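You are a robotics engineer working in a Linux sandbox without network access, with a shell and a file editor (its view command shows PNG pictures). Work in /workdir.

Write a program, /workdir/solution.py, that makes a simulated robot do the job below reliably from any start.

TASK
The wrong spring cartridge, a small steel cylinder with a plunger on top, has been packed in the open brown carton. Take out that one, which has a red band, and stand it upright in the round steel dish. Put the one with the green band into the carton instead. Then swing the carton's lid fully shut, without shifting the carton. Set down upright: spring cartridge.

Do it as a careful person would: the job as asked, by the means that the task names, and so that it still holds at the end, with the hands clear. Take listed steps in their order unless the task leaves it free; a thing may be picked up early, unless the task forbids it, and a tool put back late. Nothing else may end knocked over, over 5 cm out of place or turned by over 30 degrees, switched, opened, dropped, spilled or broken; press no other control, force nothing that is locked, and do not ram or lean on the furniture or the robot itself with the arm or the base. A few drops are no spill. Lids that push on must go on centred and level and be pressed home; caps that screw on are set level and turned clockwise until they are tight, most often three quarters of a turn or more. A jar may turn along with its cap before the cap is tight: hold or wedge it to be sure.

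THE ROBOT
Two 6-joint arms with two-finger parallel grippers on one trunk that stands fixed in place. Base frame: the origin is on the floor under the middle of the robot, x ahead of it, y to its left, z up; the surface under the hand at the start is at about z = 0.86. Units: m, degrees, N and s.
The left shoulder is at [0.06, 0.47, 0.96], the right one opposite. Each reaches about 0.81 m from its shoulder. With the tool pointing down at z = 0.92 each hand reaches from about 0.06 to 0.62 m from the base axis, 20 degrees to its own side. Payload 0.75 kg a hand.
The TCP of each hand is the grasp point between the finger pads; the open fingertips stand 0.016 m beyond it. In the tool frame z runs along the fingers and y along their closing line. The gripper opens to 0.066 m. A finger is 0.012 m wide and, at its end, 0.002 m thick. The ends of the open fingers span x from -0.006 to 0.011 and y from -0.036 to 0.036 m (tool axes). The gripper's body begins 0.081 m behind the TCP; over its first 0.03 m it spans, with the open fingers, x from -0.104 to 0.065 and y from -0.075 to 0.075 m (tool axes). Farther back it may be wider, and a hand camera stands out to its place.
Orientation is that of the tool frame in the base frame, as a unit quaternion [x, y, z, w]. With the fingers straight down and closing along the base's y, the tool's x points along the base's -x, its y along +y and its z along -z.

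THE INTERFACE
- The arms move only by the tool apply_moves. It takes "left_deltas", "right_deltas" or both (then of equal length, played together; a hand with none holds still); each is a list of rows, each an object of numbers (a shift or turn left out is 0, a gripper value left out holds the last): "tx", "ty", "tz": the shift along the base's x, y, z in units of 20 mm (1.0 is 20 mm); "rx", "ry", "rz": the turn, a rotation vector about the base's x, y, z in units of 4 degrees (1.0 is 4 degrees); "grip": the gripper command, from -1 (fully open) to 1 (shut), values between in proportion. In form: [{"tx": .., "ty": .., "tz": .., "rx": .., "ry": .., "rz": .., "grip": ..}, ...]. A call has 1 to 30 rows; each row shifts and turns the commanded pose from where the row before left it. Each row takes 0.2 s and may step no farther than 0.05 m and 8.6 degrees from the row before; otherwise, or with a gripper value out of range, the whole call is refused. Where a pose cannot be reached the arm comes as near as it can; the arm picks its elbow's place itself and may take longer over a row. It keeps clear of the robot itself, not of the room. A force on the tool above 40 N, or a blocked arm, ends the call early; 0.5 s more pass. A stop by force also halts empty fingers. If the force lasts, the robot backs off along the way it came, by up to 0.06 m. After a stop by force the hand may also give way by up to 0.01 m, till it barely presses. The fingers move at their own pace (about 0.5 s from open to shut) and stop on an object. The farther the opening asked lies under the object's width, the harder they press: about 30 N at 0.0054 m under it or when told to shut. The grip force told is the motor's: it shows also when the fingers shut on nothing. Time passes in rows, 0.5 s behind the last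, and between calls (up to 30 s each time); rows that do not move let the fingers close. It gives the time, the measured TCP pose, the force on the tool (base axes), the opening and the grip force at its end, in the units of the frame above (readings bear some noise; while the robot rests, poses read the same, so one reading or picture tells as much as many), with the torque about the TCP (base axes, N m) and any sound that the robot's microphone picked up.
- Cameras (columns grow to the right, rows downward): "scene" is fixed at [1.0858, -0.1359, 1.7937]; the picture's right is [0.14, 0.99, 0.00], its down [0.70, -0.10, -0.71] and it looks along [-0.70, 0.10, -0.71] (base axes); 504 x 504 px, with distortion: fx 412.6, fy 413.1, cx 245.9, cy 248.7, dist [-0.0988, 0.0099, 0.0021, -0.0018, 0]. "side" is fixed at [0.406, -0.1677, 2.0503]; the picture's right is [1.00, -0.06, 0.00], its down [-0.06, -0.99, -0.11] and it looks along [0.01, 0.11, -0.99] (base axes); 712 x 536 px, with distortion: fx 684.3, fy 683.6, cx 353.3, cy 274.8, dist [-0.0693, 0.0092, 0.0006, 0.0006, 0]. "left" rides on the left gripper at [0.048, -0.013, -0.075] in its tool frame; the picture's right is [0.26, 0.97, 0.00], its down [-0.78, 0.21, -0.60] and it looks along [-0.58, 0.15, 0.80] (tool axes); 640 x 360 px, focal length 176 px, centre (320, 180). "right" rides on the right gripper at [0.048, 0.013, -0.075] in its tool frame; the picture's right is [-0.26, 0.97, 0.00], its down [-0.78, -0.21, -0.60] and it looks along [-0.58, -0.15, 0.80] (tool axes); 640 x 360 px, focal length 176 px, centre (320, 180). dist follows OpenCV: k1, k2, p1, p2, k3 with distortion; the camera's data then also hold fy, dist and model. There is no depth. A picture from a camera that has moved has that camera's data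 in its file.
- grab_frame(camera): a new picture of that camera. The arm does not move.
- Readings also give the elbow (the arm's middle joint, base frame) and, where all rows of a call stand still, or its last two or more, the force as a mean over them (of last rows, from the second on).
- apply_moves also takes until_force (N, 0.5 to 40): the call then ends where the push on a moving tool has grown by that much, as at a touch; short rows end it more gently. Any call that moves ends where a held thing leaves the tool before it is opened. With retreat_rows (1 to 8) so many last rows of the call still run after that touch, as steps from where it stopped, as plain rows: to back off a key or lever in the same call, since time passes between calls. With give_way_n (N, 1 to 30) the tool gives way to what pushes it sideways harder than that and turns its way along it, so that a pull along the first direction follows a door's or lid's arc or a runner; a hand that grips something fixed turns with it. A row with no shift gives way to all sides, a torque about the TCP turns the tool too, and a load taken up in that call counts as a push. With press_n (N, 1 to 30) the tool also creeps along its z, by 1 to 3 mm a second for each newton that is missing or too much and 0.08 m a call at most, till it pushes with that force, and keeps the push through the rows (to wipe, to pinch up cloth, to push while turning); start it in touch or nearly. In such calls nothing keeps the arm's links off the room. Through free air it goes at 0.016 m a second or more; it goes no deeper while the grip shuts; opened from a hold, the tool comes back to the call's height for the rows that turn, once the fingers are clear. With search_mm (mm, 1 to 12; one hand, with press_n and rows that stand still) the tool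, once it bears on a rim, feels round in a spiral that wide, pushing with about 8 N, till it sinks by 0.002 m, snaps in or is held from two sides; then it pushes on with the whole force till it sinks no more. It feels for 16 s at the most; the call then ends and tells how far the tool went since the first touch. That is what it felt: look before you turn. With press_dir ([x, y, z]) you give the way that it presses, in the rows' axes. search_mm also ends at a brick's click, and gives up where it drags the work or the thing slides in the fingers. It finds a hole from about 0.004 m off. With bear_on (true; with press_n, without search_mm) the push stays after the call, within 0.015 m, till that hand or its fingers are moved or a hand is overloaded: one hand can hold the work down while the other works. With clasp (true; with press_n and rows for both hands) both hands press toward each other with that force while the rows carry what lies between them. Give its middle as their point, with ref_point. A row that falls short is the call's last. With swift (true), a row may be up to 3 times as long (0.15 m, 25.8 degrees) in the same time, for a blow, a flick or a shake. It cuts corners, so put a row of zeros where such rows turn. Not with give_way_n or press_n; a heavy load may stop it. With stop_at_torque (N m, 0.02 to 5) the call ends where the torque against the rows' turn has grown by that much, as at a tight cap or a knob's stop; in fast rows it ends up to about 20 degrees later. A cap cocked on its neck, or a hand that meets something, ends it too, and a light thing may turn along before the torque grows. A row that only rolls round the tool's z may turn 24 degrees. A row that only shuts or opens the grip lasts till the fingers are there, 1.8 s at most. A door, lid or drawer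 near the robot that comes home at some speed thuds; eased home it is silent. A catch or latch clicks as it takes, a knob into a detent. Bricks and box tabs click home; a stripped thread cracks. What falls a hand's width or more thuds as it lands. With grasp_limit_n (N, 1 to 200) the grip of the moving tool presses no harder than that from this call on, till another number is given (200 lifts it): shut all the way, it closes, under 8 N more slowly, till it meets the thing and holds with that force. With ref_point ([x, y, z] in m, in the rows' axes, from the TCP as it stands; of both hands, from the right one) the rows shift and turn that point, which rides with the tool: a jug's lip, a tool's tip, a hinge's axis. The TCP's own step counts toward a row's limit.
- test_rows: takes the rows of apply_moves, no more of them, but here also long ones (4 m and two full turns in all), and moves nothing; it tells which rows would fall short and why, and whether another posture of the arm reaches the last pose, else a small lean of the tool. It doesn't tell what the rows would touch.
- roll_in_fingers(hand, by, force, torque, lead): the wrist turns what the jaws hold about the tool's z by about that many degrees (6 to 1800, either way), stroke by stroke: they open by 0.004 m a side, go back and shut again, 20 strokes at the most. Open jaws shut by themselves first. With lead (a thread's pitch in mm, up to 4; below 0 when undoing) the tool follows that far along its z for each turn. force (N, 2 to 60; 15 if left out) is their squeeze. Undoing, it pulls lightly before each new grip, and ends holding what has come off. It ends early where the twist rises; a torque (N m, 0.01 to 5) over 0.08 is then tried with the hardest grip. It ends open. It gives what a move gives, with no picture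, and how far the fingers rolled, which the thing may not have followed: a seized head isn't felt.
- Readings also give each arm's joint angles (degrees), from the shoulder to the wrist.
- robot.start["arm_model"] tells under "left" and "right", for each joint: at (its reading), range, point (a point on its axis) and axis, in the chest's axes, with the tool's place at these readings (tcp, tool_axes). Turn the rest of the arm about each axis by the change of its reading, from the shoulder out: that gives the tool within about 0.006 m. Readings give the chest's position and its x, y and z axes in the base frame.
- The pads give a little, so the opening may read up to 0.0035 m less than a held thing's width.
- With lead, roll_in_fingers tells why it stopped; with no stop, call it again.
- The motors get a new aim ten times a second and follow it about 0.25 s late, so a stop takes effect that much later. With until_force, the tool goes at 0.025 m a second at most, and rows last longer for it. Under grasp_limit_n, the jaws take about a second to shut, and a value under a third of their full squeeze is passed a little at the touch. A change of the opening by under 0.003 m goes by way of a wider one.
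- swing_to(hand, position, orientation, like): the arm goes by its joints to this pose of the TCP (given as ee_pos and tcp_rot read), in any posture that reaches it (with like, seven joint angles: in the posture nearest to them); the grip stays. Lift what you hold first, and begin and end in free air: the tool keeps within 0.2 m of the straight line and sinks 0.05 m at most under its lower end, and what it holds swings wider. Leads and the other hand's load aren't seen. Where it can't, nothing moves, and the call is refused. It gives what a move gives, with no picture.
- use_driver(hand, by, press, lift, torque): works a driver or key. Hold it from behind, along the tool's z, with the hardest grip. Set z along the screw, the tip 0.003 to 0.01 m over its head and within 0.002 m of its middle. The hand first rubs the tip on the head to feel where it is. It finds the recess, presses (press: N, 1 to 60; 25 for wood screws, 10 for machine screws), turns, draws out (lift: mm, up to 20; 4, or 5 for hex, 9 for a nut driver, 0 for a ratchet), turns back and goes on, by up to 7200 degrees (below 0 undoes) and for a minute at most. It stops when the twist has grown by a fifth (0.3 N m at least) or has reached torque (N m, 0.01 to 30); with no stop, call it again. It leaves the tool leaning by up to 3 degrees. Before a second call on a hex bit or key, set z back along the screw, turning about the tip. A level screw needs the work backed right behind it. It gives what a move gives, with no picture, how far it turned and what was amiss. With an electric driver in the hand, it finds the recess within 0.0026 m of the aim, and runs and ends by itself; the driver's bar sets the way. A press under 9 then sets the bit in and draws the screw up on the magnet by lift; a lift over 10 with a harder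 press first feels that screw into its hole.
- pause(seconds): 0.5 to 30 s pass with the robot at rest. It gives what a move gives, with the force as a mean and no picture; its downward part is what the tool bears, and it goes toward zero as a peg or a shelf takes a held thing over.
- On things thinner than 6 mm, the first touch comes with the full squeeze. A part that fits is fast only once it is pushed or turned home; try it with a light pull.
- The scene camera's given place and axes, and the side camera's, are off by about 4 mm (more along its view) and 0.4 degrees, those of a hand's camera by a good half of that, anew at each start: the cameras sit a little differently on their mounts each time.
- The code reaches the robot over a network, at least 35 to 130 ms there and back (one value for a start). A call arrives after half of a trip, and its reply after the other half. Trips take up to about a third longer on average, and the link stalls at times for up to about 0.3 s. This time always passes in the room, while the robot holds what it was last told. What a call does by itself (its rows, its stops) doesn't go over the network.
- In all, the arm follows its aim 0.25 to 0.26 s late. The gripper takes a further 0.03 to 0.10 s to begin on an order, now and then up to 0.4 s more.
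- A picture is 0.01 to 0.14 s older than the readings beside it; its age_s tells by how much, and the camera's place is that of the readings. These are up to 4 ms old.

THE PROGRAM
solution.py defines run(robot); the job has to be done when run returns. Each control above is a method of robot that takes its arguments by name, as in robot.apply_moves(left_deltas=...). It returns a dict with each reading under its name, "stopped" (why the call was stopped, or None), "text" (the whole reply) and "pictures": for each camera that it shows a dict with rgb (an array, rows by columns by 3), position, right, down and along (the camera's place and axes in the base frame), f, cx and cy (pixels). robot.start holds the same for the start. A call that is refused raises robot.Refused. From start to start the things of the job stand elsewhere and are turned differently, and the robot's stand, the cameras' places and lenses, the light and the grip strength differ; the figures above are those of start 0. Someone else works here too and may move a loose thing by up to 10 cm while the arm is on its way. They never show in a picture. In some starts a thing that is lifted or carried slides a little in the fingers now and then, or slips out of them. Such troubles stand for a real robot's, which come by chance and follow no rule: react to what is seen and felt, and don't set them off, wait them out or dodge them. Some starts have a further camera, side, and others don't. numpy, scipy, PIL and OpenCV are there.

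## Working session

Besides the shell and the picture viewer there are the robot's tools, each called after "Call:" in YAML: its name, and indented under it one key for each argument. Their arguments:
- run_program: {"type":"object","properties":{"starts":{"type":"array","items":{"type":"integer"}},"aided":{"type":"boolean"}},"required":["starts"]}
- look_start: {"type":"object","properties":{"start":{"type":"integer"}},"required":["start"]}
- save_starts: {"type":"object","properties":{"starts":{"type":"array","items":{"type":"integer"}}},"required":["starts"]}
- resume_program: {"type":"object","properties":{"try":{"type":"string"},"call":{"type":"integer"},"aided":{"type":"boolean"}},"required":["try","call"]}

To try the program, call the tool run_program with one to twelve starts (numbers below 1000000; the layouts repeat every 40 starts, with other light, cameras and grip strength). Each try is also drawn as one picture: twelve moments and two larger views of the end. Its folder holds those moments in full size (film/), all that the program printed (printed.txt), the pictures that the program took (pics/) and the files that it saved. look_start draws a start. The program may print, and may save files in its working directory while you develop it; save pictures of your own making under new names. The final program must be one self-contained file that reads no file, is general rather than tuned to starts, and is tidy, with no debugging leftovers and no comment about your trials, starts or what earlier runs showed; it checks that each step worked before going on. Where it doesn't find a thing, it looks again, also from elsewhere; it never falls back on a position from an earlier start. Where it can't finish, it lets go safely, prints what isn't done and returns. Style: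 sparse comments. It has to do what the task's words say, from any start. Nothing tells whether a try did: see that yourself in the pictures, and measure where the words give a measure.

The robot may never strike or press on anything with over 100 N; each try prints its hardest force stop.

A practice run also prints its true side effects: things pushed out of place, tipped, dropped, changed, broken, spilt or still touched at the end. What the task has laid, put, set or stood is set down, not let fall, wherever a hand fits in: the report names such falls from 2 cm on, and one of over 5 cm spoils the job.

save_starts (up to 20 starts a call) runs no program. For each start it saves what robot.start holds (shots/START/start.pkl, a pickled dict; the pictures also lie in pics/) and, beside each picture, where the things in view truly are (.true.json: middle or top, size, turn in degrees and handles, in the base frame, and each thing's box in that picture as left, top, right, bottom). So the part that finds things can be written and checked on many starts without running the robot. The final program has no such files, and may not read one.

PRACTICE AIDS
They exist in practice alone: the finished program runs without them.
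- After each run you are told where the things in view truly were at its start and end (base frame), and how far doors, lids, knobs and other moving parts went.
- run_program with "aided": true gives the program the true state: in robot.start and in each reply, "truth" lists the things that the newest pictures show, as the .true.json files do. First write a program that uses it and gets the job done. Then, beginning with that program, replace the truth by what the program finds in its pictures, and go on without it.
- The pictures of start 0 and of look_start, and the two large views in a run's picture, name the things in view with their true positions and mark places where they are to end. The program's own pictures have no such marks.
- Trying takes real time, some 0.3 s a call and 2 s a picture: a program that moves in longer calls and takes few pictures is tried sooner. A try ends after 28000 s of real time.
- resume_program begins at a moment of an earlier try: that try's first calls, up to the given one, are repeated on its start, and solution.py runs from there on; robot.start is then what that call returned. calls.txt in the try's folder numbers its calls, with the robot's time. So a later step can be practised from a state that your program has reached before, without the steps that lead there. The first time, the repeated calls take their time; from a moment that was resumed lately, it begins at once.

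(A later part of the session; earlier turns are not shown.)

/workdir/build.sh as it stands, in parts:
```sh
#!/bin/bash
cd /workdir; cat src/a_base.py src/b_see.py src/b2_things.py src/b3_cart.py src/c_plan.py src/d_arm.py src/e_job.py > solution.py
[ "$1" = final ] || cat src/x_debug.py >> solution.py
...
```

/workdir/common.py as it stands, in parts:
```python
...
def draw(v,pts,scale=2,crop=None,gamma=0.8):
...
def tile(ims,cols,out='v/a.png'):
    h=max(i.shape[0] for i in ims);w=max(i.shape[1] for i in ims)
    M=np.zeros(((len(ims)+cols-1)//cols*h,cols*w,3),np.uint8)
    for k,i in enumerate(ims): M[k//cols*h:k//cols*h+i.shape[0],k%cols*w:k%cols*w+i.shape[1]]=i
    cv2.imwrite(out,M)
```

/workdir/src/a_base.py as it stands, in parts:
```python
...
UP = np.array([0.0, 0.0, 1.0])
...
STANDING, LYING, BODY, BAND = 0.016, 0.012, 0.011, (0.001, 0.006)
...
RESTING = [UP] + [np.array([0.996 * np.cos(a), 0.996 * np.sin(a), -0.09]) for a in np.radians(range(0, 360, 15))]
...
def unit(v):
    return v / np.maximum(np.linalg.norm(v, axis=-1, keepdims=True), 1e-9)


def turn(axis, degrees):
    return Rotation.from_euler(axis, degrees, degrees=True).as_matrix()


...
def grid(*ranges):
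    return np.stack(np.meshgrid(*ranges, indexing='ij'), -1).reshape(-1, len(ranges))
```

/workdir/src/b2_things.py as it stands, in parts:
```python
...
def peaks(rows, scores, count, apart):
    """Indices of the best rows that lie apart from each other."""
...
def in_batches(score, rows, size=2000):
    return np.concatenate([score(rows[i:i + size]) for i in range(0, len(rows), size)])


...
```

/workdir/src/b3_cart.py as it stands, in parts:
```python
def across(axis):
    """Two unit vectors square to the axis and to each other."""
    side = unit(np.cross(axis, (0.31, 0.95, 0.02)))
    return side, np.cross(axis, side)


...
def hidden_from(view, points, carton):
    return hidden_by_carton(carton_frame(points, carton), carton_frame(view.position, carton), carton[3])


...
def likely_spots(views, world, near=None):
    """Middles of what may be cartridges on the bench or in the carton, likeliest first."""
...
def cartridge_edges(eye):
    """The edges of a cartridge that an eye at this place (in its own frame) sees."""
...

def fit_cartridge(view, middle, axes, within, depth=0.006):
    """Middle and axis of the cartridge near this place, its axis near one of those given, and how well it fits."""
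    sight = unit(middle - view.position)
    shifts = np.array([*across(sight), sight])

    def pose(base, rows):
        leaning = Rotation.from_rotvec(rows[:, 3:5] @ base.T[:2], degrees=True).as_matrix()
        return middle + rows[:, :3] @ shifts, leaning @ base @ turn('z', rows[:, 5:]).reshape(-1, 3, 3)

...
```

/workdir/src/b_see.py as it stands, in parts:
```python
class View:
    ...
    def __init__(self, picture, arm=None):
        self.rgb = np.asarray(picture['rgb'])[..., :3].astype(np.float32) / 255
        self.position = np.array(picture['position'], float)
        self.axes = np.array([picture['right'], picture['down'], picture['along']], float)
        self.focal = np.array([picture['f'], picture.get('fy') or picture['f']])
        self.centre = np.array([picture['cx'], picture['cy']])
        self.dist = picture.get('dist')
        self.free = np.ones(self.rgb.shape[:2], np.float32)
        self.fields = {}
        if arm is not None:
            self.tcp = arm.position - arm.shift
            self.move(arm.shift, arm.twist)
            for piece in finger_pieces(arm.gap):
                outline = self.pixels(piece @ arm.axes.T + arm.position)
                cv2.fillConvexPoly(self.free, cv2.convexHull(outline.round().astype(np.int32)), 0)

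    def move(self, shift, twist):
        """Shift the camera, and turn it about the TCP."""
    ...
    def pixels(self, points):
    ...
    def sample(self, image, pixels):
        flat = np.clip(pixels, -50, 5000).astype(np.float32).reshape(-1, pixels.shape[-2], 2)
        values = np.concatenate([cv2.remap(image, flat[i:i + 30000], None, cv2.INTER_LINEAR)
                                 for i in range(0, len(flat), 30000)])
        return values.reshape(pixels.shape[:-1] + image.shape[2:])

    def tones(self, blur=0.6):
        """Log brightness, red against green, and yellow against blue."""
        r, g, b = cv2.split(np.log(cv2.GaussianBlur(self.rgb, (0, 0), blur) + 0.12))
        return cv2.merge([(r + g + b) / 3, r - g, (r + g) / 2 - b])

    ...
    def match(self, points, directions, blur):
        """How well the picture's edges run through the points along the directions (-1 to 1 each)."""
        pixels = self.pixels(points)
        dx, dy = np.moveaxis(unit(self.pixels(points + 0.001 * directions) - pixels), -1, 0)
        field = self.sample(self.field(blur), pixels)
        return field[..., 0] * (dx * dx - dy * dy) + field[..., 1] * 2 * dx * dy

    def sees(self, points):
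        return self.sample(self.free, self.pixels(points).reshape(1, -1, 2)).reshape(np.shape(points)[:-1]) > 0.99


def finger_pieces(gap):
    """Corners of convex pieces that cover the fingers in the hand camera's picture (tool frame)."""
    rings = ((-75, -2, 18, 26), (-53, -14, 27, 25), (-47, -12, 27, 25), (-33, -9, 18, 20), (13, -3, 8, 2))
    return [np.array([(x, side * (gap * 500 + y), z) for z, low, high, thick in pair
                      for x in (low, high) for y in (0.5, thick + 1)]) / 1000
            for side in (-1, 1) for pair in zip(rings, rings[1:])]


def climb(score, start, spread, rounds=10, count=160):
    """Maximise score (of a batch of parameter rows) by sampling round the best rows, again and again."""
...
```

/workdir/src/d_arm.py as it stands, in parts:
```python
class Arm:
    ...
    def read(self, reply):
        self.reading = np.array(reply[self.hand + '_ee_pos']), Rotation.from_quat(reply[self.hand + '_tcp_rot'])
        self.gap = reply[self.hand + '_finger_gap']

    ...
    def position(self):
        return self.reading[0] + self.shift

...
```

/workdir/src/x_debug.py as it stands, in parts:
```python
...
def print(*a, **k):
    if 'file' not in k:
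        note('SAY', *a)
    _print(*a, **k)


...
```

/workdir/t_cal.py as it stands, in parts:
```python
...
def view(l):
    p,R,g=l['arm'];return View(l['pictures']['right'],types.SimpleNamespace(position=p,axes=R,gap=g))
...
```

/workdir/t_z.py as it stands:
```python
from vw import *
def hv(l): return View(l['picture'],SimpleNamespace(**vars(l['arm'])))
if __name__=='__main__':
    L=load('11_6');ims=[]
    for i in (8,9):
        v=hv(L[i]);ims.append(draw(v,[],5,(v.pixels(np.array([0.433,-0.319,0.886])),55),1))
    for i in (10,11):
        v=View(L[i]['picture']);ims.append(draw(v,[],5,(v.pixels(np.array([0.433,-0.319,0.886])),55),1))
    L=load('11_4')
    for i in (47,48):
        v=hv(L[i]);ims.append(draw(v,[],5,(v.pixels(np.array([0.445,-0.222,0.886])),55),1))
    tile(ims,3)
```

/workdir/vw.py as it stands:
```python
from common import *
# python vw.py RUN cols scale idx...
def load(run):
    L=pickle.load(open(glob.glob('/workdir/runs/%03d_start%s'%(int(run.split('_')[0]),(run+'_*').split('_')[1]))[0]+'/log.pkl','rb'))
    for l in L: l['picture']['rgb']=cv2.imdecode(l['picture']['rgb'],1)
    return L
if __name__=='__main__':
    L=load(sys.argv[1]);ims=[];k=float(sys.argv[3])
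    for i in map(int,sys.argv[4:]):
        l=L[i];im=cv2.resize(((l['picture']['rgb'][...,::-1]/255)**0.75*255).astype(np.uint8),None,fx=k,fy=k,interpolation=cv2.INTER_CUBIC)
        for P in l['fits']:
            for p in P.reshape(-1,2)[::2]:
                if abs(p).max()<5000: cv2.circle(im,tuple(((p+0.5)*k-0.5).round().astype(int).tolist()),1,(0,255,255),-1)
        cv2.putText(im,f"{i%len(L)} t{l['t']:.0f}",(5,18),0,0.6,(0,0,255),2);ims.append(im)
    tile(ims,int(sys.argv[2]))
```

```bash
cd /workdir; python br.py 12_6; python br.py 12_0; grep -h "found\|hand \|lidseen" runs/012_start0/trace.txt | tail -12; grep -n -B14 "SAY Try" runs/012_start0/trace.txt | cut -c1-170
```

```text
012_start6 16:pick gap0.0211 46:put dish touch 0 load ([-2, -3, 19], -14) 99:pick gap0.025 117:put carton touch -2 load ([2, -2, 15], 9) 194:swing_lid lidseen 4 3.8 225:press_lid touch 0 load None lidseen 0 -0.0 248:<Done.> 248 DONE 162 {[([423, -328, 887], 0), ([443, -66, 876], 0)], [421, -332], [450, -50, 0.0], -0.0}
012_start0 16:pick gap0.0211 42:put dish touch -3 load ([0, 2, 13], -1) 91:pick 102:<the cartridge is out of sight.> 137:pick gap0.0215 150:put carton touch -2 load ([3, 2, 16], 4) 224:swing_lid lidseen 4 3.8 257:press_lid touch -2 load None lidseen 0 -0.0 281:<Done.> 281 DONE 172 {[([484, -302, 887], 0), ([497, -106, 876], 0)], [494, -302], [500, -100, 0.0], -0.0}
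 161.0    hand [  5 -16  -1] [ 1.3  2.8 -1.8] 0.73
 168.1    hand [-4  4  3] [-0.5 -1.   0.3] 0.68
 172.4    hand [-4  1 -1] [-1.1 -1.3  0.9] 0.73
 175.6    hand [ 1 -7 -2] [ 1.1  0.7 -1.4] 0.66
 206.4    hand [  0 -18   0] [ 1.2 -2.   1.6] 0.82
 206.4 found green [497 -99 879] [ 0.  0. 10.] 0.63
 217.6    hand [ -4 -12   0] [-2.2  1.   0. ] 0.81
 217.6 found None [ 481 -301  890] [ 0.  0. 10.] 0.41
 257.2    hand [-5 -4 -4] [-1.6  2.3  0.3] 0.74
 257.2 lidseen 4 3.8
 276.8    hand [ 2  0 -2] [0.4 0.4 0.5] 0.81
 276.8 lidseen 0 -0.0
124-  91.2 BEGIN pick
125-  96.4 grip 0.046 0.046 [ 290 -347 1037]
126-  96.4    grasp right 11 [ 445 -435  877][ -4 -45   0]
127-  96.4    way [ 445 -435  877][ -4 -45   0] [ 437 -434 1027][ -9 -30   0] [15 20 19 19 19 19 19 19 19 19 19]
128-  96.4    route right [ 437 -434 1027][ -9 -30   0] 8 19
129-  99.0 #19 call 63 right {'parts': [([484, -302, 887], 0), ([364, -324, 873], 0)], 'dish': [494, -302], 'carton': [500, -100, 0.0], 'lid': 110.1}
130-  99.0    at [ 433 -432 1024] want [ 437 -434 1027][ -9 -30   0] dz 2 E [-2.1 -0.9 -2. ] gap 0.046
131-  99.0    cart [ 427 -407  876] moved [-11  27   4] axis [57. -2. -6.] fit 0.09 red 0.01
132-  99.0    grasp right 11 [ 445 -435  877][ -4 -44   0]
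133-  99.0    way [ 445 -435  877][ -4 -44   0] [ 443 -434 1027][-24 -32   0] [15 20 19 19 19 19 19 19 19 19 19]
134-  99.0    route right [ 443 -434 1027][-24 -32   0] 4 19
135- 102.9 #20 call 66 right {'parts': [([484, -302, 887], 0), ([364, -324, 873], 0)], 'dish': [494, -302], 'carton': [500, -100, 0.0], 'lid': 110.1}
136- 102.9    at [ 446 -434  966] want [ 445 -435  967][-19 -41   0] dz 2 E [-2.1 -0.9 -2. ] gap 0.046
137- 102.9    cart [ 439 -444  871] moved [  1 -10  -1] axis [57.  3. -6.] fit 0.07 red -0.0
138: 102.9 SAY Trying again: the cartridge is out of sight.
```

```bash
cd /workdir && python br.py 12_0 70 92 | grep -v "way\|route"; echo; python br.py 12_6 40 75 | grep "cart\|touch\|#" | cut -c1-110; python br.py 12_6 99 125 | grep -v "route" | cut -c1-130; python vw.py 12_0 2 1.2 17 18
```

```text
  74.8 #14 call 52 scene {[([484, -302, 887], 0), ([364, -324, 873], 0)], [494, -302], [500, -100, 0.0], 110.1}
  74.8 #15 call 53 side {[([484, -302, 887], 0), ([364, -324, 873], 0)], [494, -302], [500, -100, 0.0], 110.1}
  74.8 carton [ 497 -109] [ -0. 108.] 0.71
  74.8 dish [ 489 -312] 0.86
  81.3 #16 call 56 right {[([484, -302, 887], 0), ([364, -324, 873], 0)], [494, -302], [500, -100, 0.0], 110.1}
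  81.3    at [ 456 -302 1056] want [ 454 -302 1055][ 1 16  0] dz 1 E [-3.6  0.3 -2. ] gap 0.046
  81.3    hand [ -4 -12   1] [ 1.5 -1.3  0. ] 0.82
  81.3    spots []
  81.3    cart [ 482 -300  887] moved [-14   1  -3] axis [-6.  2. 57.] fit 0.32 red -0.03
  81.3    cart [ 548 -286  900] moved [20 14 10] axis [15. 54. -9.] fit 0.07 red -0.0
  81.3    cart [ 501 -253  884] moved [-14  19  -6] axis [ 55.  -1. -14.] fit 0.19 red -0.0
  81.3    cart [ 483 -253  892] moved [-2 13  2] axis [ 54.  14. -13.] fit 0.14 red 0.0
  81.3    cart [ 479 -300  895] moved [ 18 -15   5] axis [-7.  2. 57.] fit 0.33 red -0.03
  81.3    cart [ 480 -300  894] moved [18 15  4] axis [-7.  3. 57.] fit 0.32 red -0.03
  81.3    cart [ 475 -346  887] moved [-11 -12  -3] axis [-2.  2. 57.] fit 0.12 red 0.0
  81.3    cart [ 530 -335  903] moved [16 -8 13] axis [-38.  41. -11.] fit 0.15 red 0.01
  81.3    spots [[358, -332], [330, -344]]
  87.9 #17 call 58 right {[([484, -302, 887], 0), ([364, -324, 873], 0)], [494, -302], [500, -100, 0.0], 110.1}
  87.9    at [ 319 -336 1037] want [ 316 -336 1041][ 5 16  0] dz 2 E [-2.1 -0.9 -2. ] gap 0.046
  87.9    spots [[365, -322], [446, -412]]
  87.9    cart [ 360 -321  877] moved [ 2 11  1] axis [ 1.  1. 57.] fit 0.6 red -0.17
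  87.9    cart [ 360 -321  877] moved [-5  1  1] axis [ 1.  0. 57.] fit 0.6 red -0.17
  87.9    cart [ 453 -418  885] moved [ 7 -6  9] axis [ 54.  -4. -17.] fit 0.35 red -0.0
  91.2 #18 call 60 right {[([484, -302, 887], 0), ([364, -324, 873], 0)], [494, -302], [500, -100, 0.0], 110.1}
  91.2    at [ 291 -347 1038] want [ 288 -348 1041][ 5 16  0] dz 2 E [-2.1 -0.9 -2. ] gap 0.046
  91.2    spots [[358, -319], [421, -424]]
  91.2    cart [ 346 -322  884] moved [16 22  8] axis [-4.  5. 57.] fit 0.36 red 0.01
  91.2    cart [ 359 -321  878] moved [ 1 -2  2] axis [ 0. -0. 57.] fit 0.58 red -0.25
  91.2    cart [ 428 -430  883] moved [ 7 -6  7] axis [ 56.  -1. -13.] fit 0.37 red 0.01
  91.2 found None [ 438 -434  872] [10. -0. -1.] 0.37
  91.2    grasp right 1 [ 445 -435  877][ -4 -45   0]
  91.2    grasp left -1886 [ 437 -428  877][ 16 -20 -48]
  91.2    grasp right 11 [ 445 -435  877][ -4 -45   0]
  91.2 BEGIN pick


  44.3 #8 call 30 right {[([450, -49, 876], 0), ([282, -134, 873], 0)], [421, -332], [450, -50, 0.0], 110.1}
  44.3    cart [447 -45 878] moved [2 1 0] axis [ 1. -2. 57.] fit 0.59 red 0.34
  58.0 #9 call 39 right {[([422, -337, 1005], 1), ([282, -134, 873], 0)], [421, -332], [450, -50, 0.0], 110.1}
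  58.0    cart [ 420 -333 1011] moved [-1  2 -1] axis [ 3.  2. 57.] fit 0.53 red 0.12
  62.5 #10 call 43 right {[([416, -336, 975], 2), ([282, -134, 873], 0)], [421, -332], [450, -50, 0.0], 110.1}
  62.5    cart [ 414 -332  978] moved [0 0 0] axis [ 1. -0. 57.] fit 0.53 red 0.16
  64.5 #11 call 45 right {[([416, -335, 930], 1), ([282, -134, 873], 0)], [421, -332], [450, -50, 0.0], 110.1}
  64.5    cart [ 412 -337  930] moved [-3 -5 -6] axis [ 8. 10. 56.] fit 0.45 red -0.06
  66.3 #12 call 47 right {[([423, -330, 905], 2), ([282, -134, 873], 0)], [421, -332], [450, -50, 0.0], 110.1}
  66.3    cart [ 420 -331  908] moved [1 0 2] axis [ 6. 10. 56.] fit 0.47 red -0.02
  73.7 touch 0 load ([-2, -3, 19], -14)
  99.3 #18 call 67 right {[([423, -328, 887], 0), ([282, -134, 873], 0)], [421, -332], [450, -50, 0.0], 110.1}
  99.3    at [ 235 -131 1037] want [ 236 -127 1041][-3 16  0] dz 0 E [ 0.6  0.9 -3. ] gap 0.046
  99.3    hand [ 5 -5  6] [ 0.  -1.2 -1.4] 0.72
  99.3    spots [[282, -131]]
  99.3    cart [ 278 -130  879] moved [ 0 -1  3] axis [ 1.  0. 57.] fit 0.55 red -0.06
  99.3    cart [ 278 -130  879] moved [-4  1  3] axis [ 1.  0. 57.] fit 0.55 red -0.06
  99.3 found None [ 279 -130  876] [ 0.  0. 10.] 0.55
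  99.3    grasp right 15 [ 280 -130  889][-3  8  0]
  99.3 BEGIN pick
 102.3 grip 0.046 0.046 [ 235 -130 1044]
 102.3    grasp right 15 [ 280 -130  889][-3  8  0]
 102.3    way [ 280 -130  889][-3  8  0] [ 280 -130 1024][-3  8  0] [20 20 20 20 20 20 20 20 20 20]
 104.0 #19 call 70 right {[([423, -328, 887], 0), ([282, -134, 873], 0)], [421, -332], [450, -50, 0.0], 110.1}
 104.0    at [ 276 -130 1021] want [ 280 -130 1024][-3  8  0] dz 6 E [ 0.6 -0.3 -4.4] gap 0.046
 104.0    hand [ 1 -1  3] [ 0.6  0.9 -0.4] 0.63
 104.0    cart [ 275 -126  890] moved [-4  5 14] axis [-1.  1. 57.] fit 0.46 red -0.03
 104.0    grasp right 15 [ 279 -126  890][-2  8  0]
 104.0    way [ 279 -126  890][-2  8  0] [ 279 -126 1025][-2  8  0] [20 20 20 20 20 20 20 20 20 20]
 108.0 #20 call 73 right {[([423, -328, 887], 0), ([282, -134, 873], 0)], [421, -332], [450, -50, 0.0], 110.1}
 108.0    at [ 278 -126  981] want [ 279 -126  980][-2  8  0] dz 9 E [ 1.2  0.6 -4.9] gap 0.046
 108.0    hand [ 0  2 -3] [-1.5 -0.2  0.5] 0.72
 108.0    cart [ 277 -130  882] moved [-2 -4  5] axis [-0.  0. 57.] fit 0.53 red -0.13
 111.2 #21 call 76 right {[([423, -328, 887], 0), ([282, -134, 873], 0)], [421, -332], [450, -50, 0.0], 110.1}
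 111.2    at [ 278 -130  935] want [ 279 -131  935][-2  8  0] dz 6 E [-0.3  0.3 -4.3] gap 0.046
 111.2    hand [-1  0  0] [-0.8 -0.2 -0.1] 0.81
 111.2    cart [ 278 -131  879] moved [0 0 2] axis [ 1.  2. 57.] fit 0.59 red -0.22
 115.7 #22 call 80 right {[([423, -328, 887], 0), ([282, -134, 873], 0)], [421, -332], [450, -50, 0.0], 110.1}
 115.7    at [ 280 -130  889] want [ 279 -131  890][-2  8  0] dz 6 E [-1.1  0.2 -4.4] gap 0.046
 115.7    hand [ 0  1 10] [ 1.7 -2.2 -0.1] 0.71
 115.7    cart [ 280 -130  889] moved [ 0  1 12] axis [-3. -1. 57.] fit 0.56 red -0.42
 117.7 grip 0 0.025 [ 280 -131  898]
 117.7 BEGIN put
 117.7    drop carton 14 [444 -70 892][-68   9   0]
 117.7    drop carton 14 [444 -70 892][-68   9   0]
 117.7    way [444 -70 892][-68   9   0] [ 435  -73 1027][-63   9  10] [20 20 20 20 20 20 20 20 20 20]
 117.7    way [ 283 -131  898][-2  8  0] [ 283 -131 1033][-2  8  0] [20 20 20 20 20 20 20 20 20 20]
```

View /workdir/v/a.png

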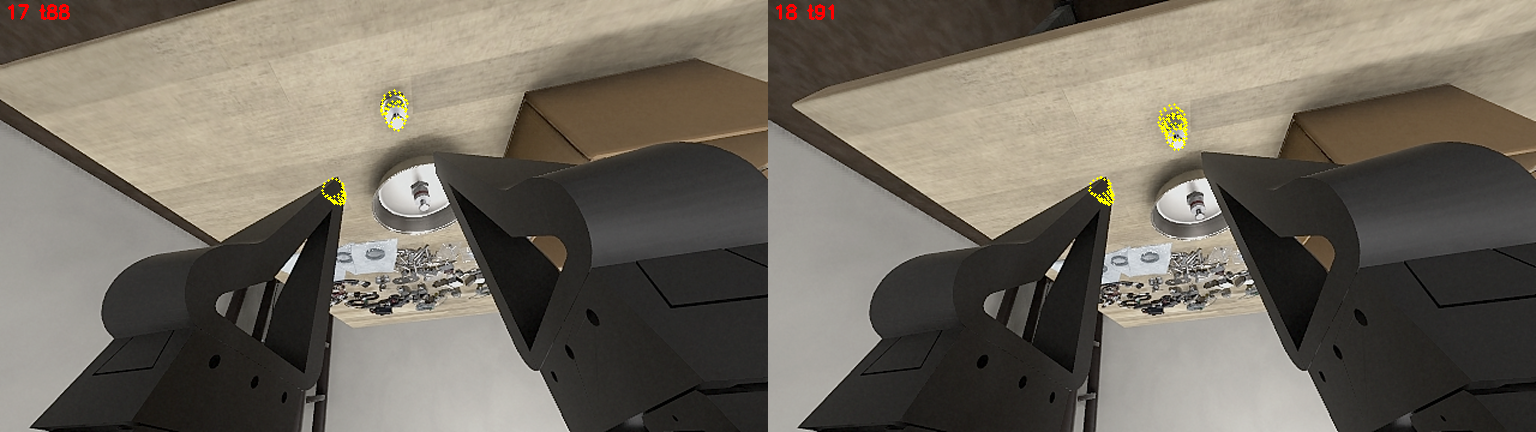

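```bash
cd /workdir && cat > t_c.py <<'E'
from t_z import *
# python t_c.py RUN:idx:part ...   crops round true part with last fits
ims=[]
for a in sys.argv[1:]:
    run,i,p=a.split(':');l=load(run)[int(i)];v=hv(l)
    c=v.pixels(np.array(l['truth']['parts'][int(p)][0])/1000)
    F=[P for P in l['fits'] if len(P)<200 and np.linalg.norm(P.mean(0)-c)<40]
    if F: c=F[0].mean(0)
    r=48;k=4;im=draw(v,[],k,(c,r),1);o=np.array(c).round().astype(int)-r;im2=im.copy()
    for P in F[:1]:
        for q in P: cv2.circle(im2,tuple(((q-o+0.5)*k-0.5).round().astype(int).tolist()),1,(0,255,255),-1)
    ims+=[im,im2]
tile(ims,4)
E
python t_c.py 12_0:16:0 12_6:10:0 12_6:11:0 12_6:12:0 12_6:18:1 12_6:22:1
```

```text
(no output)
```

View /workdir/v/a.png

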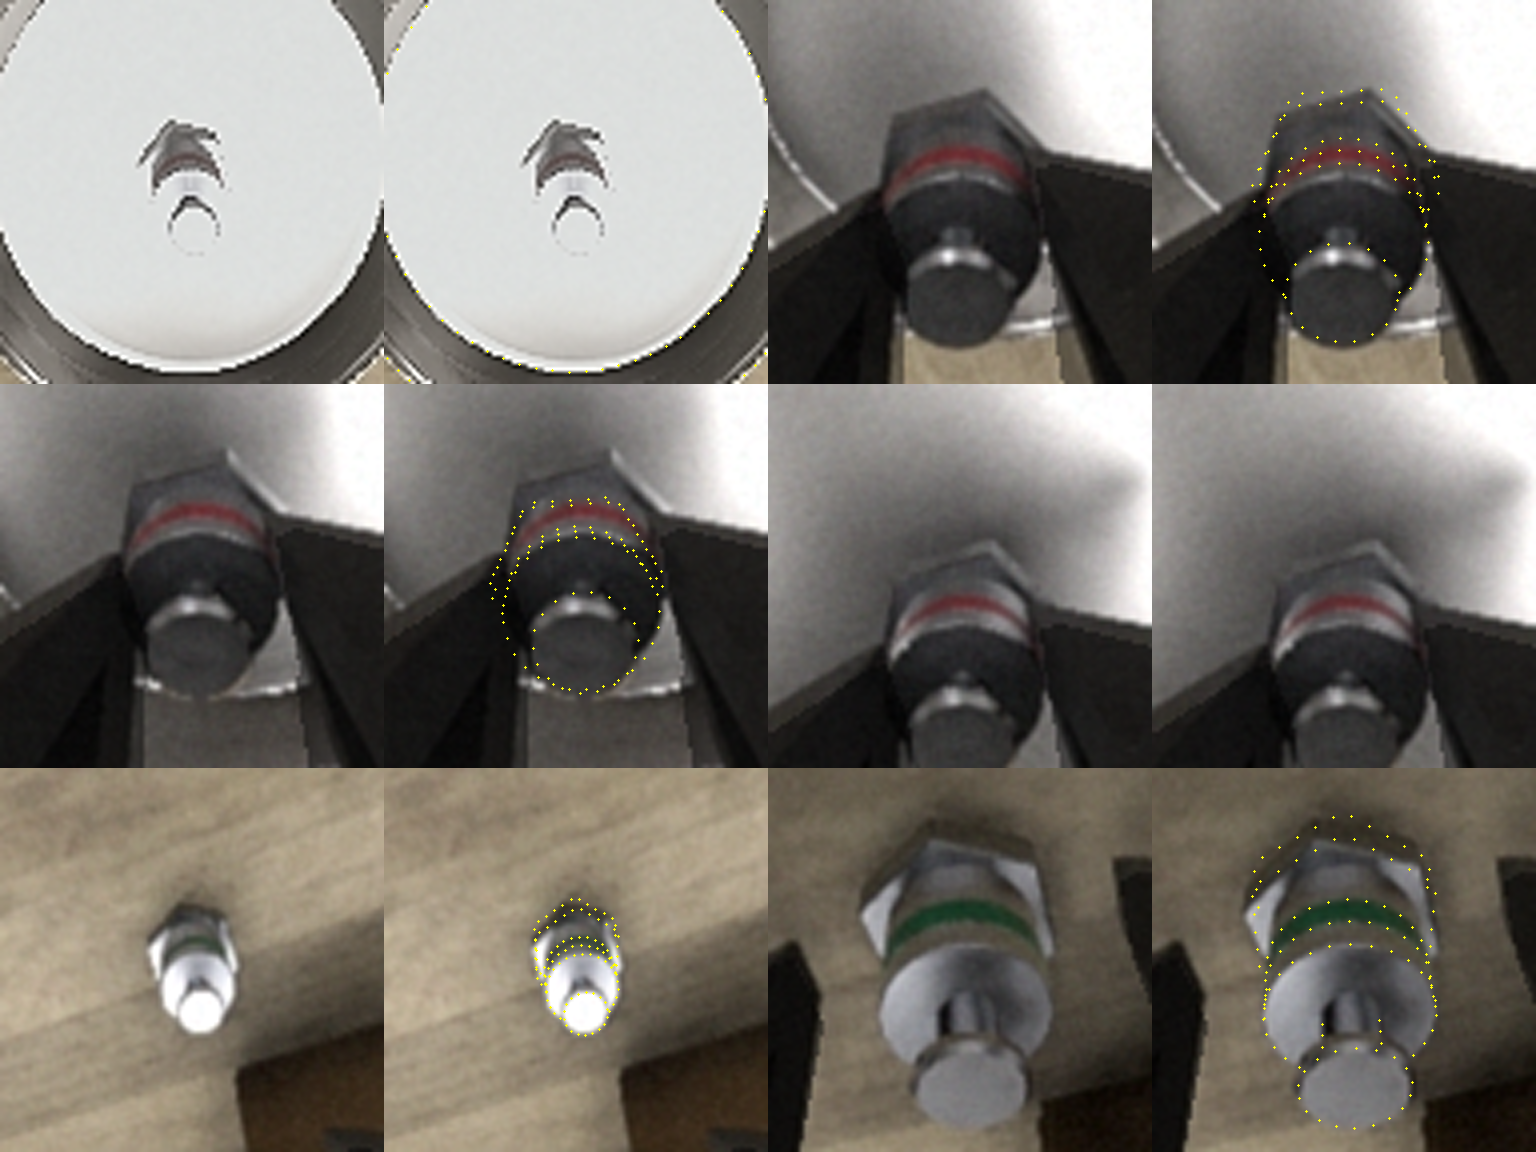

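```bash
cd /workdir && cat > t_f.py <<'E'
from t_z import *
ims=[]
for run,i in (('12_0',17),('12_6',18),('11_4',18),('11_4',45),('12_6',10),('11_0',4)):
    l=load(run)[i]
    if 'arm' not in l: l=load(run)[i+2]
    v=hv(l);im=(v.rgb**0.6*255).astype(np.uint8)[...,::-1].copy()
    k=3;im=cv2.resize(im,None,fx=k,fy=k,interpolation=cv2.INTER_CUBIC)
    m=cv2.resize(np.uint8(v.free),None,fx=k,fy=k,interpolation=cv2.INTER_NEAREST)
    im[cv2.morphologyEx(m,cv2.MORPH_GRADIENT,np.ones((2,2)))>0]=(0,0,255)
    ims.append(im[100*k:230*k,200*k:450*k])
tile(ims,2)
E
python t_f.py
```

```text
Traceback (most recent call last):
  File "/workdir/t_f.py", line 6, in <module>
    v=hv(l);im=(v.rgb**0.6*255).astype(np.uint8)[...,::-1].copy()
  File "/workdir/t_z.py", line 2, in hv
    def hv(l): return View(l['picture'],SimpleNamespace(**vars(l['arm'])))
                                                               ~^^^^^^^
KeyError: 'arm'
```

View /workdir/v/a.png

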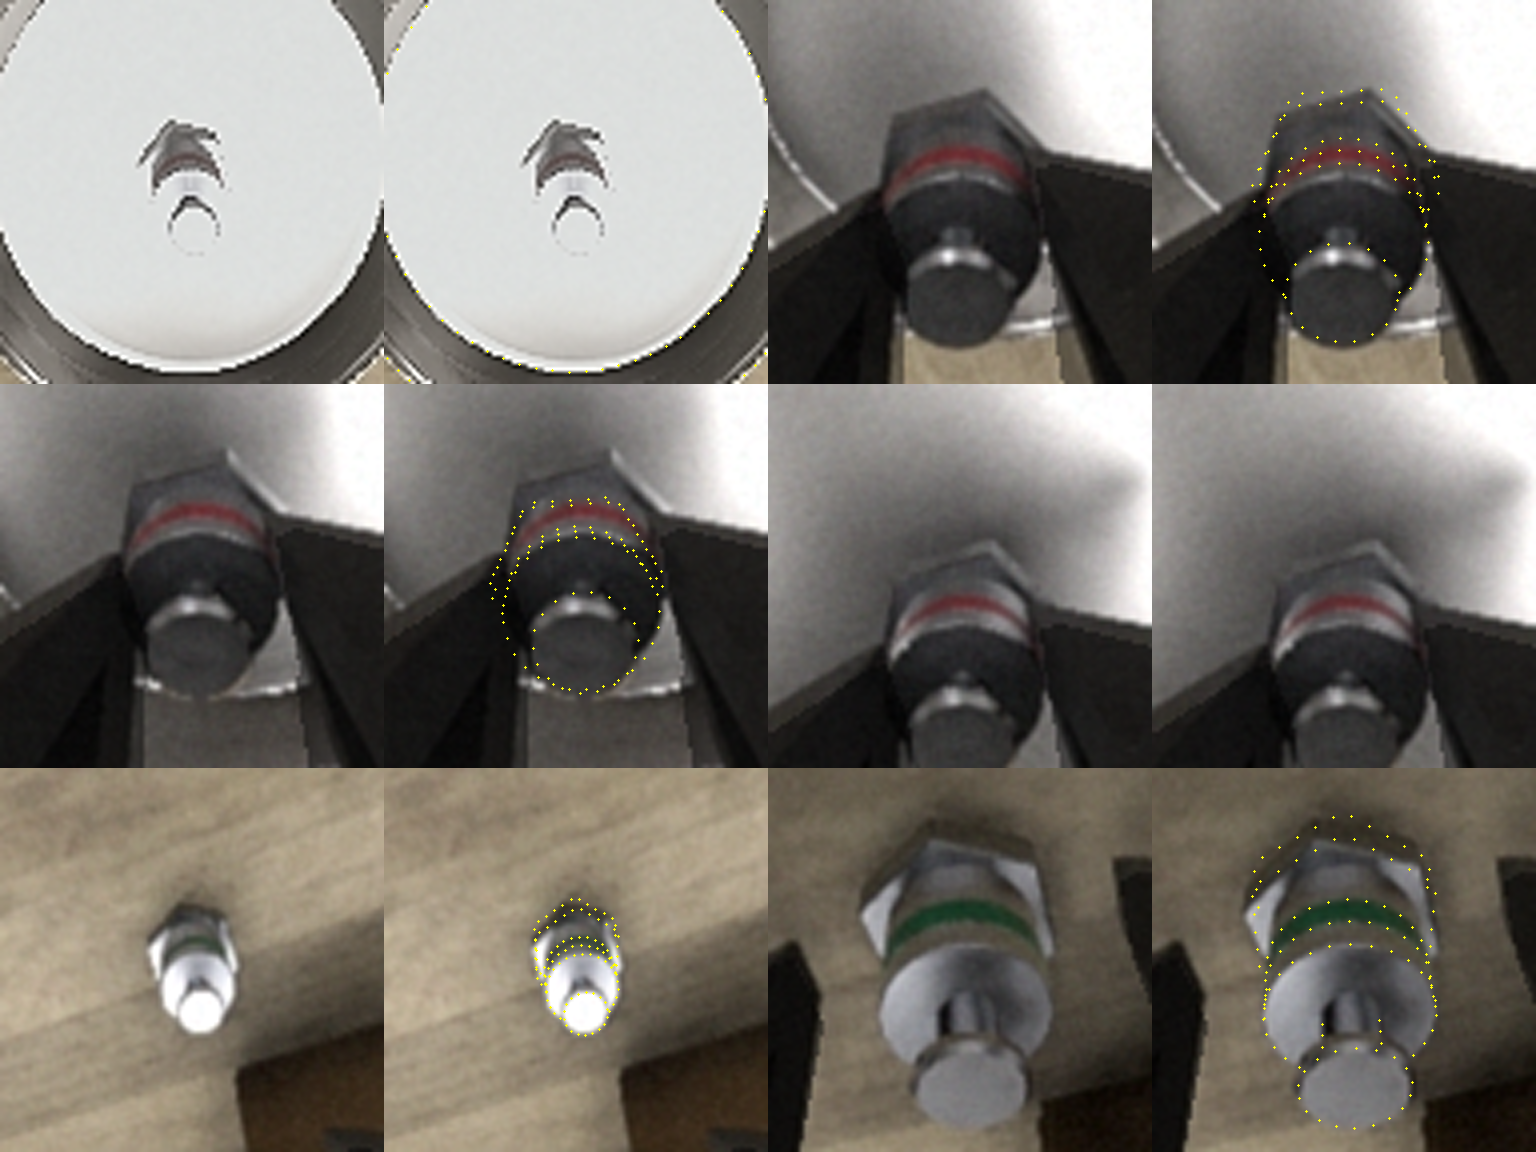

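```bash
cd /workdir && sed -i "s/('11_4',18),//; s/,('11_0',4)//" t_f.py && python t_f.py
```

```text
(no output)
```

View /workdir/v/a.png

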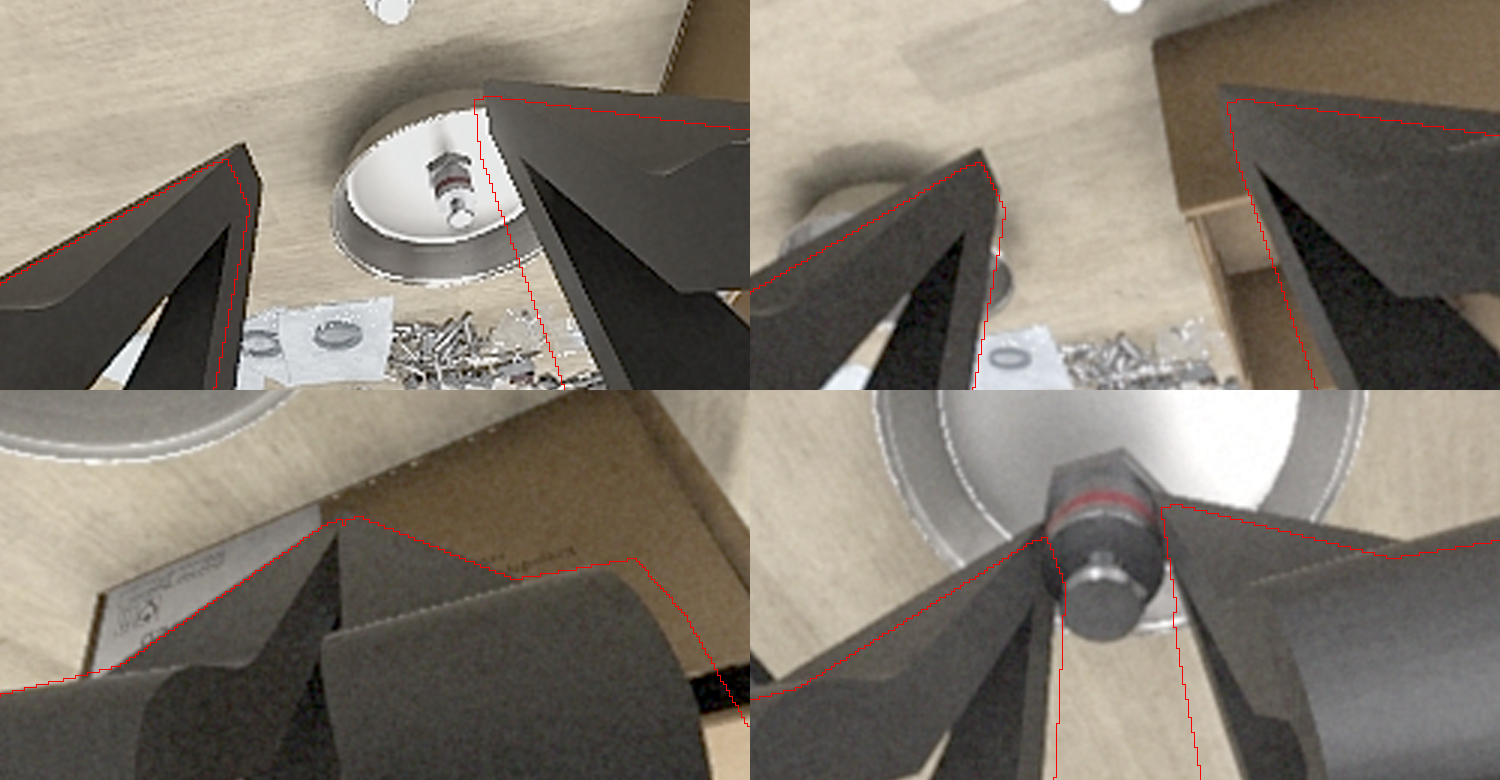

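```bash
cd /workdir && python - <<'E'
def sub(f,a,b,n=1):
    s=open(f).read();assert a in s,(f,a);open(f,'w').write(s.replace(a,b) if n==0 else s.replace(a,b,n))
f='src/b_see.py'
sub(f,'''cv2.convexHull(outline.round().astype(np.int32)), 0)
''','''cv2.convexHull(outline.round().astype(np.int32)), 0)
            self.free = cv2.erode(self.free, np.ones((9, 9)))
''')
sub(f,'(13, -3, 8, 2))','(15, -3, 9, 2))')
sub(f,'''        self.fields = {}
''','''        self.redness, self.fields = self.tones(0.5)[..., 1].copy(), {}
''')
f='src/b3_cart.py'
s=open(f).read()
a=s.index('def fit_cartridge')
s=s[:a]+'''def band_arcs(eye):
    """Arcs below, on and above the band that face an eye at this place (in the cartridge's frame)."""
    angles = np.arctan2(eye[1], eye[0]) + np.radians(np.arange(-48, 49, 16))
    return np.array([(BODY * np.cos(a), BODY * np.sin(a), z) for z in (-0.006, np.mean(BAND), 0.012) for a in angles])


def band_redness(view, arcs):
    """How much redder (or, below zero, greener) the band is than the steel on both sides, for each set of arcs."""
    below, band, above = view.sample(view.redness, view.pixels(arcs)).reshape(len(arcs), 3, -1).mean(2).T
    return np.median([band - below, band - above, 0 * band], 0)


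def fit_cartridge(view, middle, axes, within, depth=0.006):
    """Middle, axis, fit and band redness of the cartridge near this place whose axis is near one of those given."""
    sight = unit(middle - view.position)
    shifts = np.array([*across(sight), sight])

    def pose(base, rows):
        """Middles, and frames with the axes as rows, for shifts, tilts and a spin."""
        leaning = Rotation.from_rotvec(rows[:, 3:5] @ base[:2], degrees=True).as_matrix()
        frames = leaning @ base.T @ turn('z', rows[:, 5:]).reshape(-1, 3, 3)
        return (middle + rows[:, :3] @ shifts)[:, None], frames.transpose(0, 2, 1)

    def scorer(base, guess, blur):
        ((centre,),), (frame,) = pose(base, guess[None])
        eye = frame @ (view.position - centre)
        (points, directions), arcs = cartridge_edges(eye), band_arcs(eye)
        count = max(view.sees(points @ frame + centre).sum(), 0.7 * len(points))

        def score(rows):
            centres, frames = pose(base, rows)
            edges = view.match(points @ frames + centres, directions @ frames, blur).sum(1) / count
            band = 0.15 * np.tanh(np.abs(band_redness(view, arcs @ frames + centres)) / 0.2)
            return edges + band - 0.004 * ((rows[:, 2:5] / (depth, 5, 5)) ** 2).sum(1)
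        return score

    pixel = np.linalg.norm(middle - view.position) / view.focal[0]
    steps = np.arange(-within, within + 1e-6, 1.3 * pixel)
    rows = grid(steps, steps, [0], [0], [0], [0])
    starts = []
    for axis in axes:
        base = np.array([*across(axis), axis])
        scores = in_batches(scorer(base, np.zeros(6), 1.0), rows)
        starts += [(scores[i], base, rows[i]) for i in peaks(rows, scores, 3, 0.004)]
    fits = []
    for (_, base, row), spin in itertools.product(starts[:1] + sorted(starts[1:], key=first)[-3:], (-20, 0, 20)):
        row = row + (0, 0, 0, 0, 0, spin)
        row, fit = climb(scorer(base, row, 0.8), row, (pixel, pixel, depth * 0.7, 3.5, 3.5, 7), 7, 96)
        fits.append((fit, base, row))
    _, base, row = max(fits, key=first)
    row, fit = climb(scorer(base, row, 0), row, (pixel / 2, pixel / 2, 0.002, 2, 2, 4), 10, 128)
    ((centre,),), (frame,) = pose(base, row[None])
    arcs = band_arcs(frame @ (view.position - centre)) @ frame + centre
    return centre, frame[2], fit, band_redness(view, arcs[None])[0]


'''
open(f,'w').write(s)
E
cat > t_all.py <<'E'
from t_z import *
# all logged hand pictures: fit at each true part in view, plus at random empty places
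rng=np.random.default_rng(1)
for run in sys.argv[1:]:
    for i,l in enumerate(load(run)):
        if 'arm' not in l: continue
        v=hv(l);P=[np.array(p)/1000+0.003*UP*(t<45) for p,t in l['truth']['parts']]
        c=np.r_[np.array(l['truth']['carton'][:2])/1000,0,l['truth']['lid']]
        for k,p in enumerate(P):
            r=np.linalg.norm(p-v.position)
            if r>0.3 or not v.sees(p[None])[0] or hidden_from(v,p[None],c)[0]: continue
            far=r>0.12
            m,a,f,red=fit_cartridge(v,p,RESTING if far else [UP],0.02 if far else 0.01)
            sl=np.degrees(np.arccos((v.position-p)[2]/r))
            print('T',run,i,'RG'[k],'r%.0f s%.0f'%(r*1000,sl),'tilt%.0f/%d'%(np.degrees(np.arccos(a[2])),l['truth']['parts'][k][1]),'%.2f %+.2f'%(f,red),'d%.0f'%(1000*np.linalg.norm(m-p)),flush=True)
        if v.position[2]>1.05:
            for s in likely_spots([v],SimpleNamespace(carton=c,dish=np.array(l['truth']['dish'])/1000),v.tcp):
                if min(np.linalg.norm(s-p) for p in P)<0.05: continue
                m,a,f,red=fit_cartridge(v,s,RESTING,0.02)
                print('F',run,i,(s*1000).round(),'tilt%.0f'%np.degrees(np.arccos(a[2])),'%.2f %+.2f'%(f,red),flush=True)
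E
export OMP_NUM_THREADS=1; (python t_all.py 12_0 11_6 > o1 & python t_all.py 12_6 > o2; wait); cat o1 o2 | grep ^T | cut -c3- | paste - - | column -t; cat o1 o2 | grep ^F | awk '{print $(NF-1),$NF,$2,$3}' | sort -rn | head -8
```

```text
0.29 -0.04 11_6 29
0.27 +0.00 11_6 29
0.27 +0.00 11_6 28
0.23 +0.00 11_6 28
0.21 -0.02 11_6 29
0.21 -0.02 11_6 28
0.21 -0.01 12_6 23
0.19 +0.05 12_6 6bash: column: command not found
```

```bash
cd /workdir && cat o1 o2 | grep ^T | cut -c3- | sed 's/tilt/t/' | paste - - - | tr '\t' '|'
```

```text
12_0 2 R r248 s29 t2/0 0.79 +0.29 d12|12_0 3 G r249 s27 t2/0 0.68 -0.15 d10|12_0 4 R r250 s25 t3/0 0.76 +0.24 d8
12_0 5 R r224 s6 t2/0 0.67 +0.00 d8|12_0 6 R r181 s10 t2/0 0.68 +0.03 d3|12_0 7 R r140 s17 t1/0 0.75 +0.18 d3
12_0 8 R r96 s27 t2/0 0.78 +0.29 d2|12_0 9 R r100 s27 t2/0 0.78 +0.28 d2|12_0 10 R r100 s27 t4/1 0.60 +0.39 d4
12_0 10 G r281 s31 t1/0 0.66 -0.21 d6|12_0 11 R r100 s30 t1/2 0.61 +0.34 d4|12_0 11 G r248 s38 t4/0 0.71 -0.33 d2
12_0 12 R r100 s30 t1/2 0.56 +0.31 d5|12_0 12 G r214 s46 t3/0 0.74 -0.49 d1|12_0 13 R r101 s30 t1/2 0.51 +0.26 d3
12_0 13 G r196 s52 t5/0 0.71 -0.56 d2|12_0 16 R r245 s23 t5/0 0.35 +0.06 d7|12_0 17 G r248 s27 t1/0 0.70 -0.14 d5
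12_0 18 G r263 s32 t0/0 0.68 -0.17 d6|12_0 19 G r264 s26 t4/0 0.72 -0.18 d10|12_0 20 R r207 s37 t3/0 0.34 +0.07 d12
12_0 20 G r228 s38 t3/0 0.79 -0.43 d11|12_0 23 R r283 s42 t4/0 0.55 +0.21 d4|12_0 24 G r249 s26 t1/0 0.68 -0.17 d5
12_0 25 G r258 s31 t2/0 0.69 -0.20 d6|12_0 26 R r243 s25 t1/0 0.44 +0.08 d3|12_0 29 G r254 s27 t1/0 0.67 -0.14 d5
12_0 30 R r270 s41 t2/0 0.38 +0.16 d6|12_0 30 G r226 s15 t3/0 0.57 -0.06 d5|12_0 31 R r238 s47 t0/0 0.55 +0.20 d4
12_0 31 G r186 s18 t2/0 0.59 -0.09 d5|12_0 32 R r209 s56 t2/0 0.64 +0.30 d4|12_0 32 G r143 s23 t3/0 0.73 -0.21 d5
12_0 33 R r188 s67 t3/0 0.74 +0.44 d5|12_0 33 G r104 s33 t1/0 0.78 -0.40 d3|12_0 34 R r293 s45 t101/0 0.30 +0.00 d20
12_0 34 G r102 s32 t11/10 0.67 -0.42 d3|12_0 35 G r101 s33 t8/10 0.66 -0.30 d4|12_0 36 G r103 s33 t1/4 0.67 -0.27 d1
12_0 37 G r103 s33 t2/2 0.67 -0.22 d2|12_0 40 G r250 s26 t1/0 0.71 -0.12 d7|12_0 43 R r252 s27 t1/0 0.47 +0.10 d8
11_6 2 R r246 s4 t2/0 0.60 +0.00 d9|11_6 3 R r223 s6 t3/0 0.65 +0.00 d8|11_6 4 R r188 s9 t5/0 0.60 +0.00 d12
11_6 5 R r140 s17 t3/0 0.68 +0.14 d7|11_6 6 R r98 s26 t2/0 0.71 +0.24 d5|11_6 7 R r102 s26 t2/0 0.74 +0.23 d5
11_6 8 R r211 s7 t93/95 0.76 +0.67 d8|11_6 9 R r256 s2 t93/95 0.75 +0.60 d8|11_6 12 G r246 s3 t4/0 0.54 +0.00 d4
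11_6 13 G r223 s16 t5/0 0.51 -0.02 d8|11_6 14 G r189 s20 t4/0 0.57 -0.07 d7|11_6 15 G r142 s27 t3/0 0.69 -0.17 d5
11_6 16 G r104 s38 t3/0 0.75 -0.35 d5|11_6 30 R r255 s4 t96/95 0.75 +0.63 d11|12_6 2 R r245 s28 t1/0 0.67 +0.16 d6
12_6 3 G r249 s26 t1/0 0.60 -0.10 d7|12_6 4 R r246 s26 t1/0 0.69 +0.16 d7|12_6 5 R r225 s6 t2/0 0.60 +0.00 d8
12_6 6 R r181 s5 t1/0 0.63 +0.00 d8|12_6 7 R r135 s14 t2/0 0.66 +0.09 d5|12_6 8 R r104 s27 t2/0 0.72 +0.27 d5
12_6 9 R r105 s25 t2/1 0.64 +0.41 d4|12_6 10 R r107 s24 t3/2 0.61 +0.40 d4|12_6 11 R r106 s25 t3/1 0.58 +0.32 d6
12_6 12 R r107 s24 t3/2 0.52 +0.27 d4|12_6 15 R r252 s26 t4/0 0.47 +0.08 d5|12_6 18 G r249 s28 t2/0 0.58 -0.05 d10
12_6 19 G r223 s18 t2/0 0.49 -0.03 d13|12_6 20 G r185 s21 t2/0 0.59 -0.10 d10|12_6 21 G r143 s27 t1/0 0.70 -0.19 d6
12_6 22 G r103 s37 t1/0 0.73 -0.35 d6|12_6 23 G r109 s35 t8/7 0.59 -0.51 d5|12_6 24 G r101 s36 t1/3 0.65 -0.43 d5
12_6 25 G r103 s35 t3/3 0.59 -0.30 d5|12_6 26 G r103 s35 t3/2 0.53 -0.30 d4|12_6 29 G r247 s27 t1/0 0.62 -0.04 d1
12_6 32 R r254 s27 t1/0 0.47 +0.08 d7||
```

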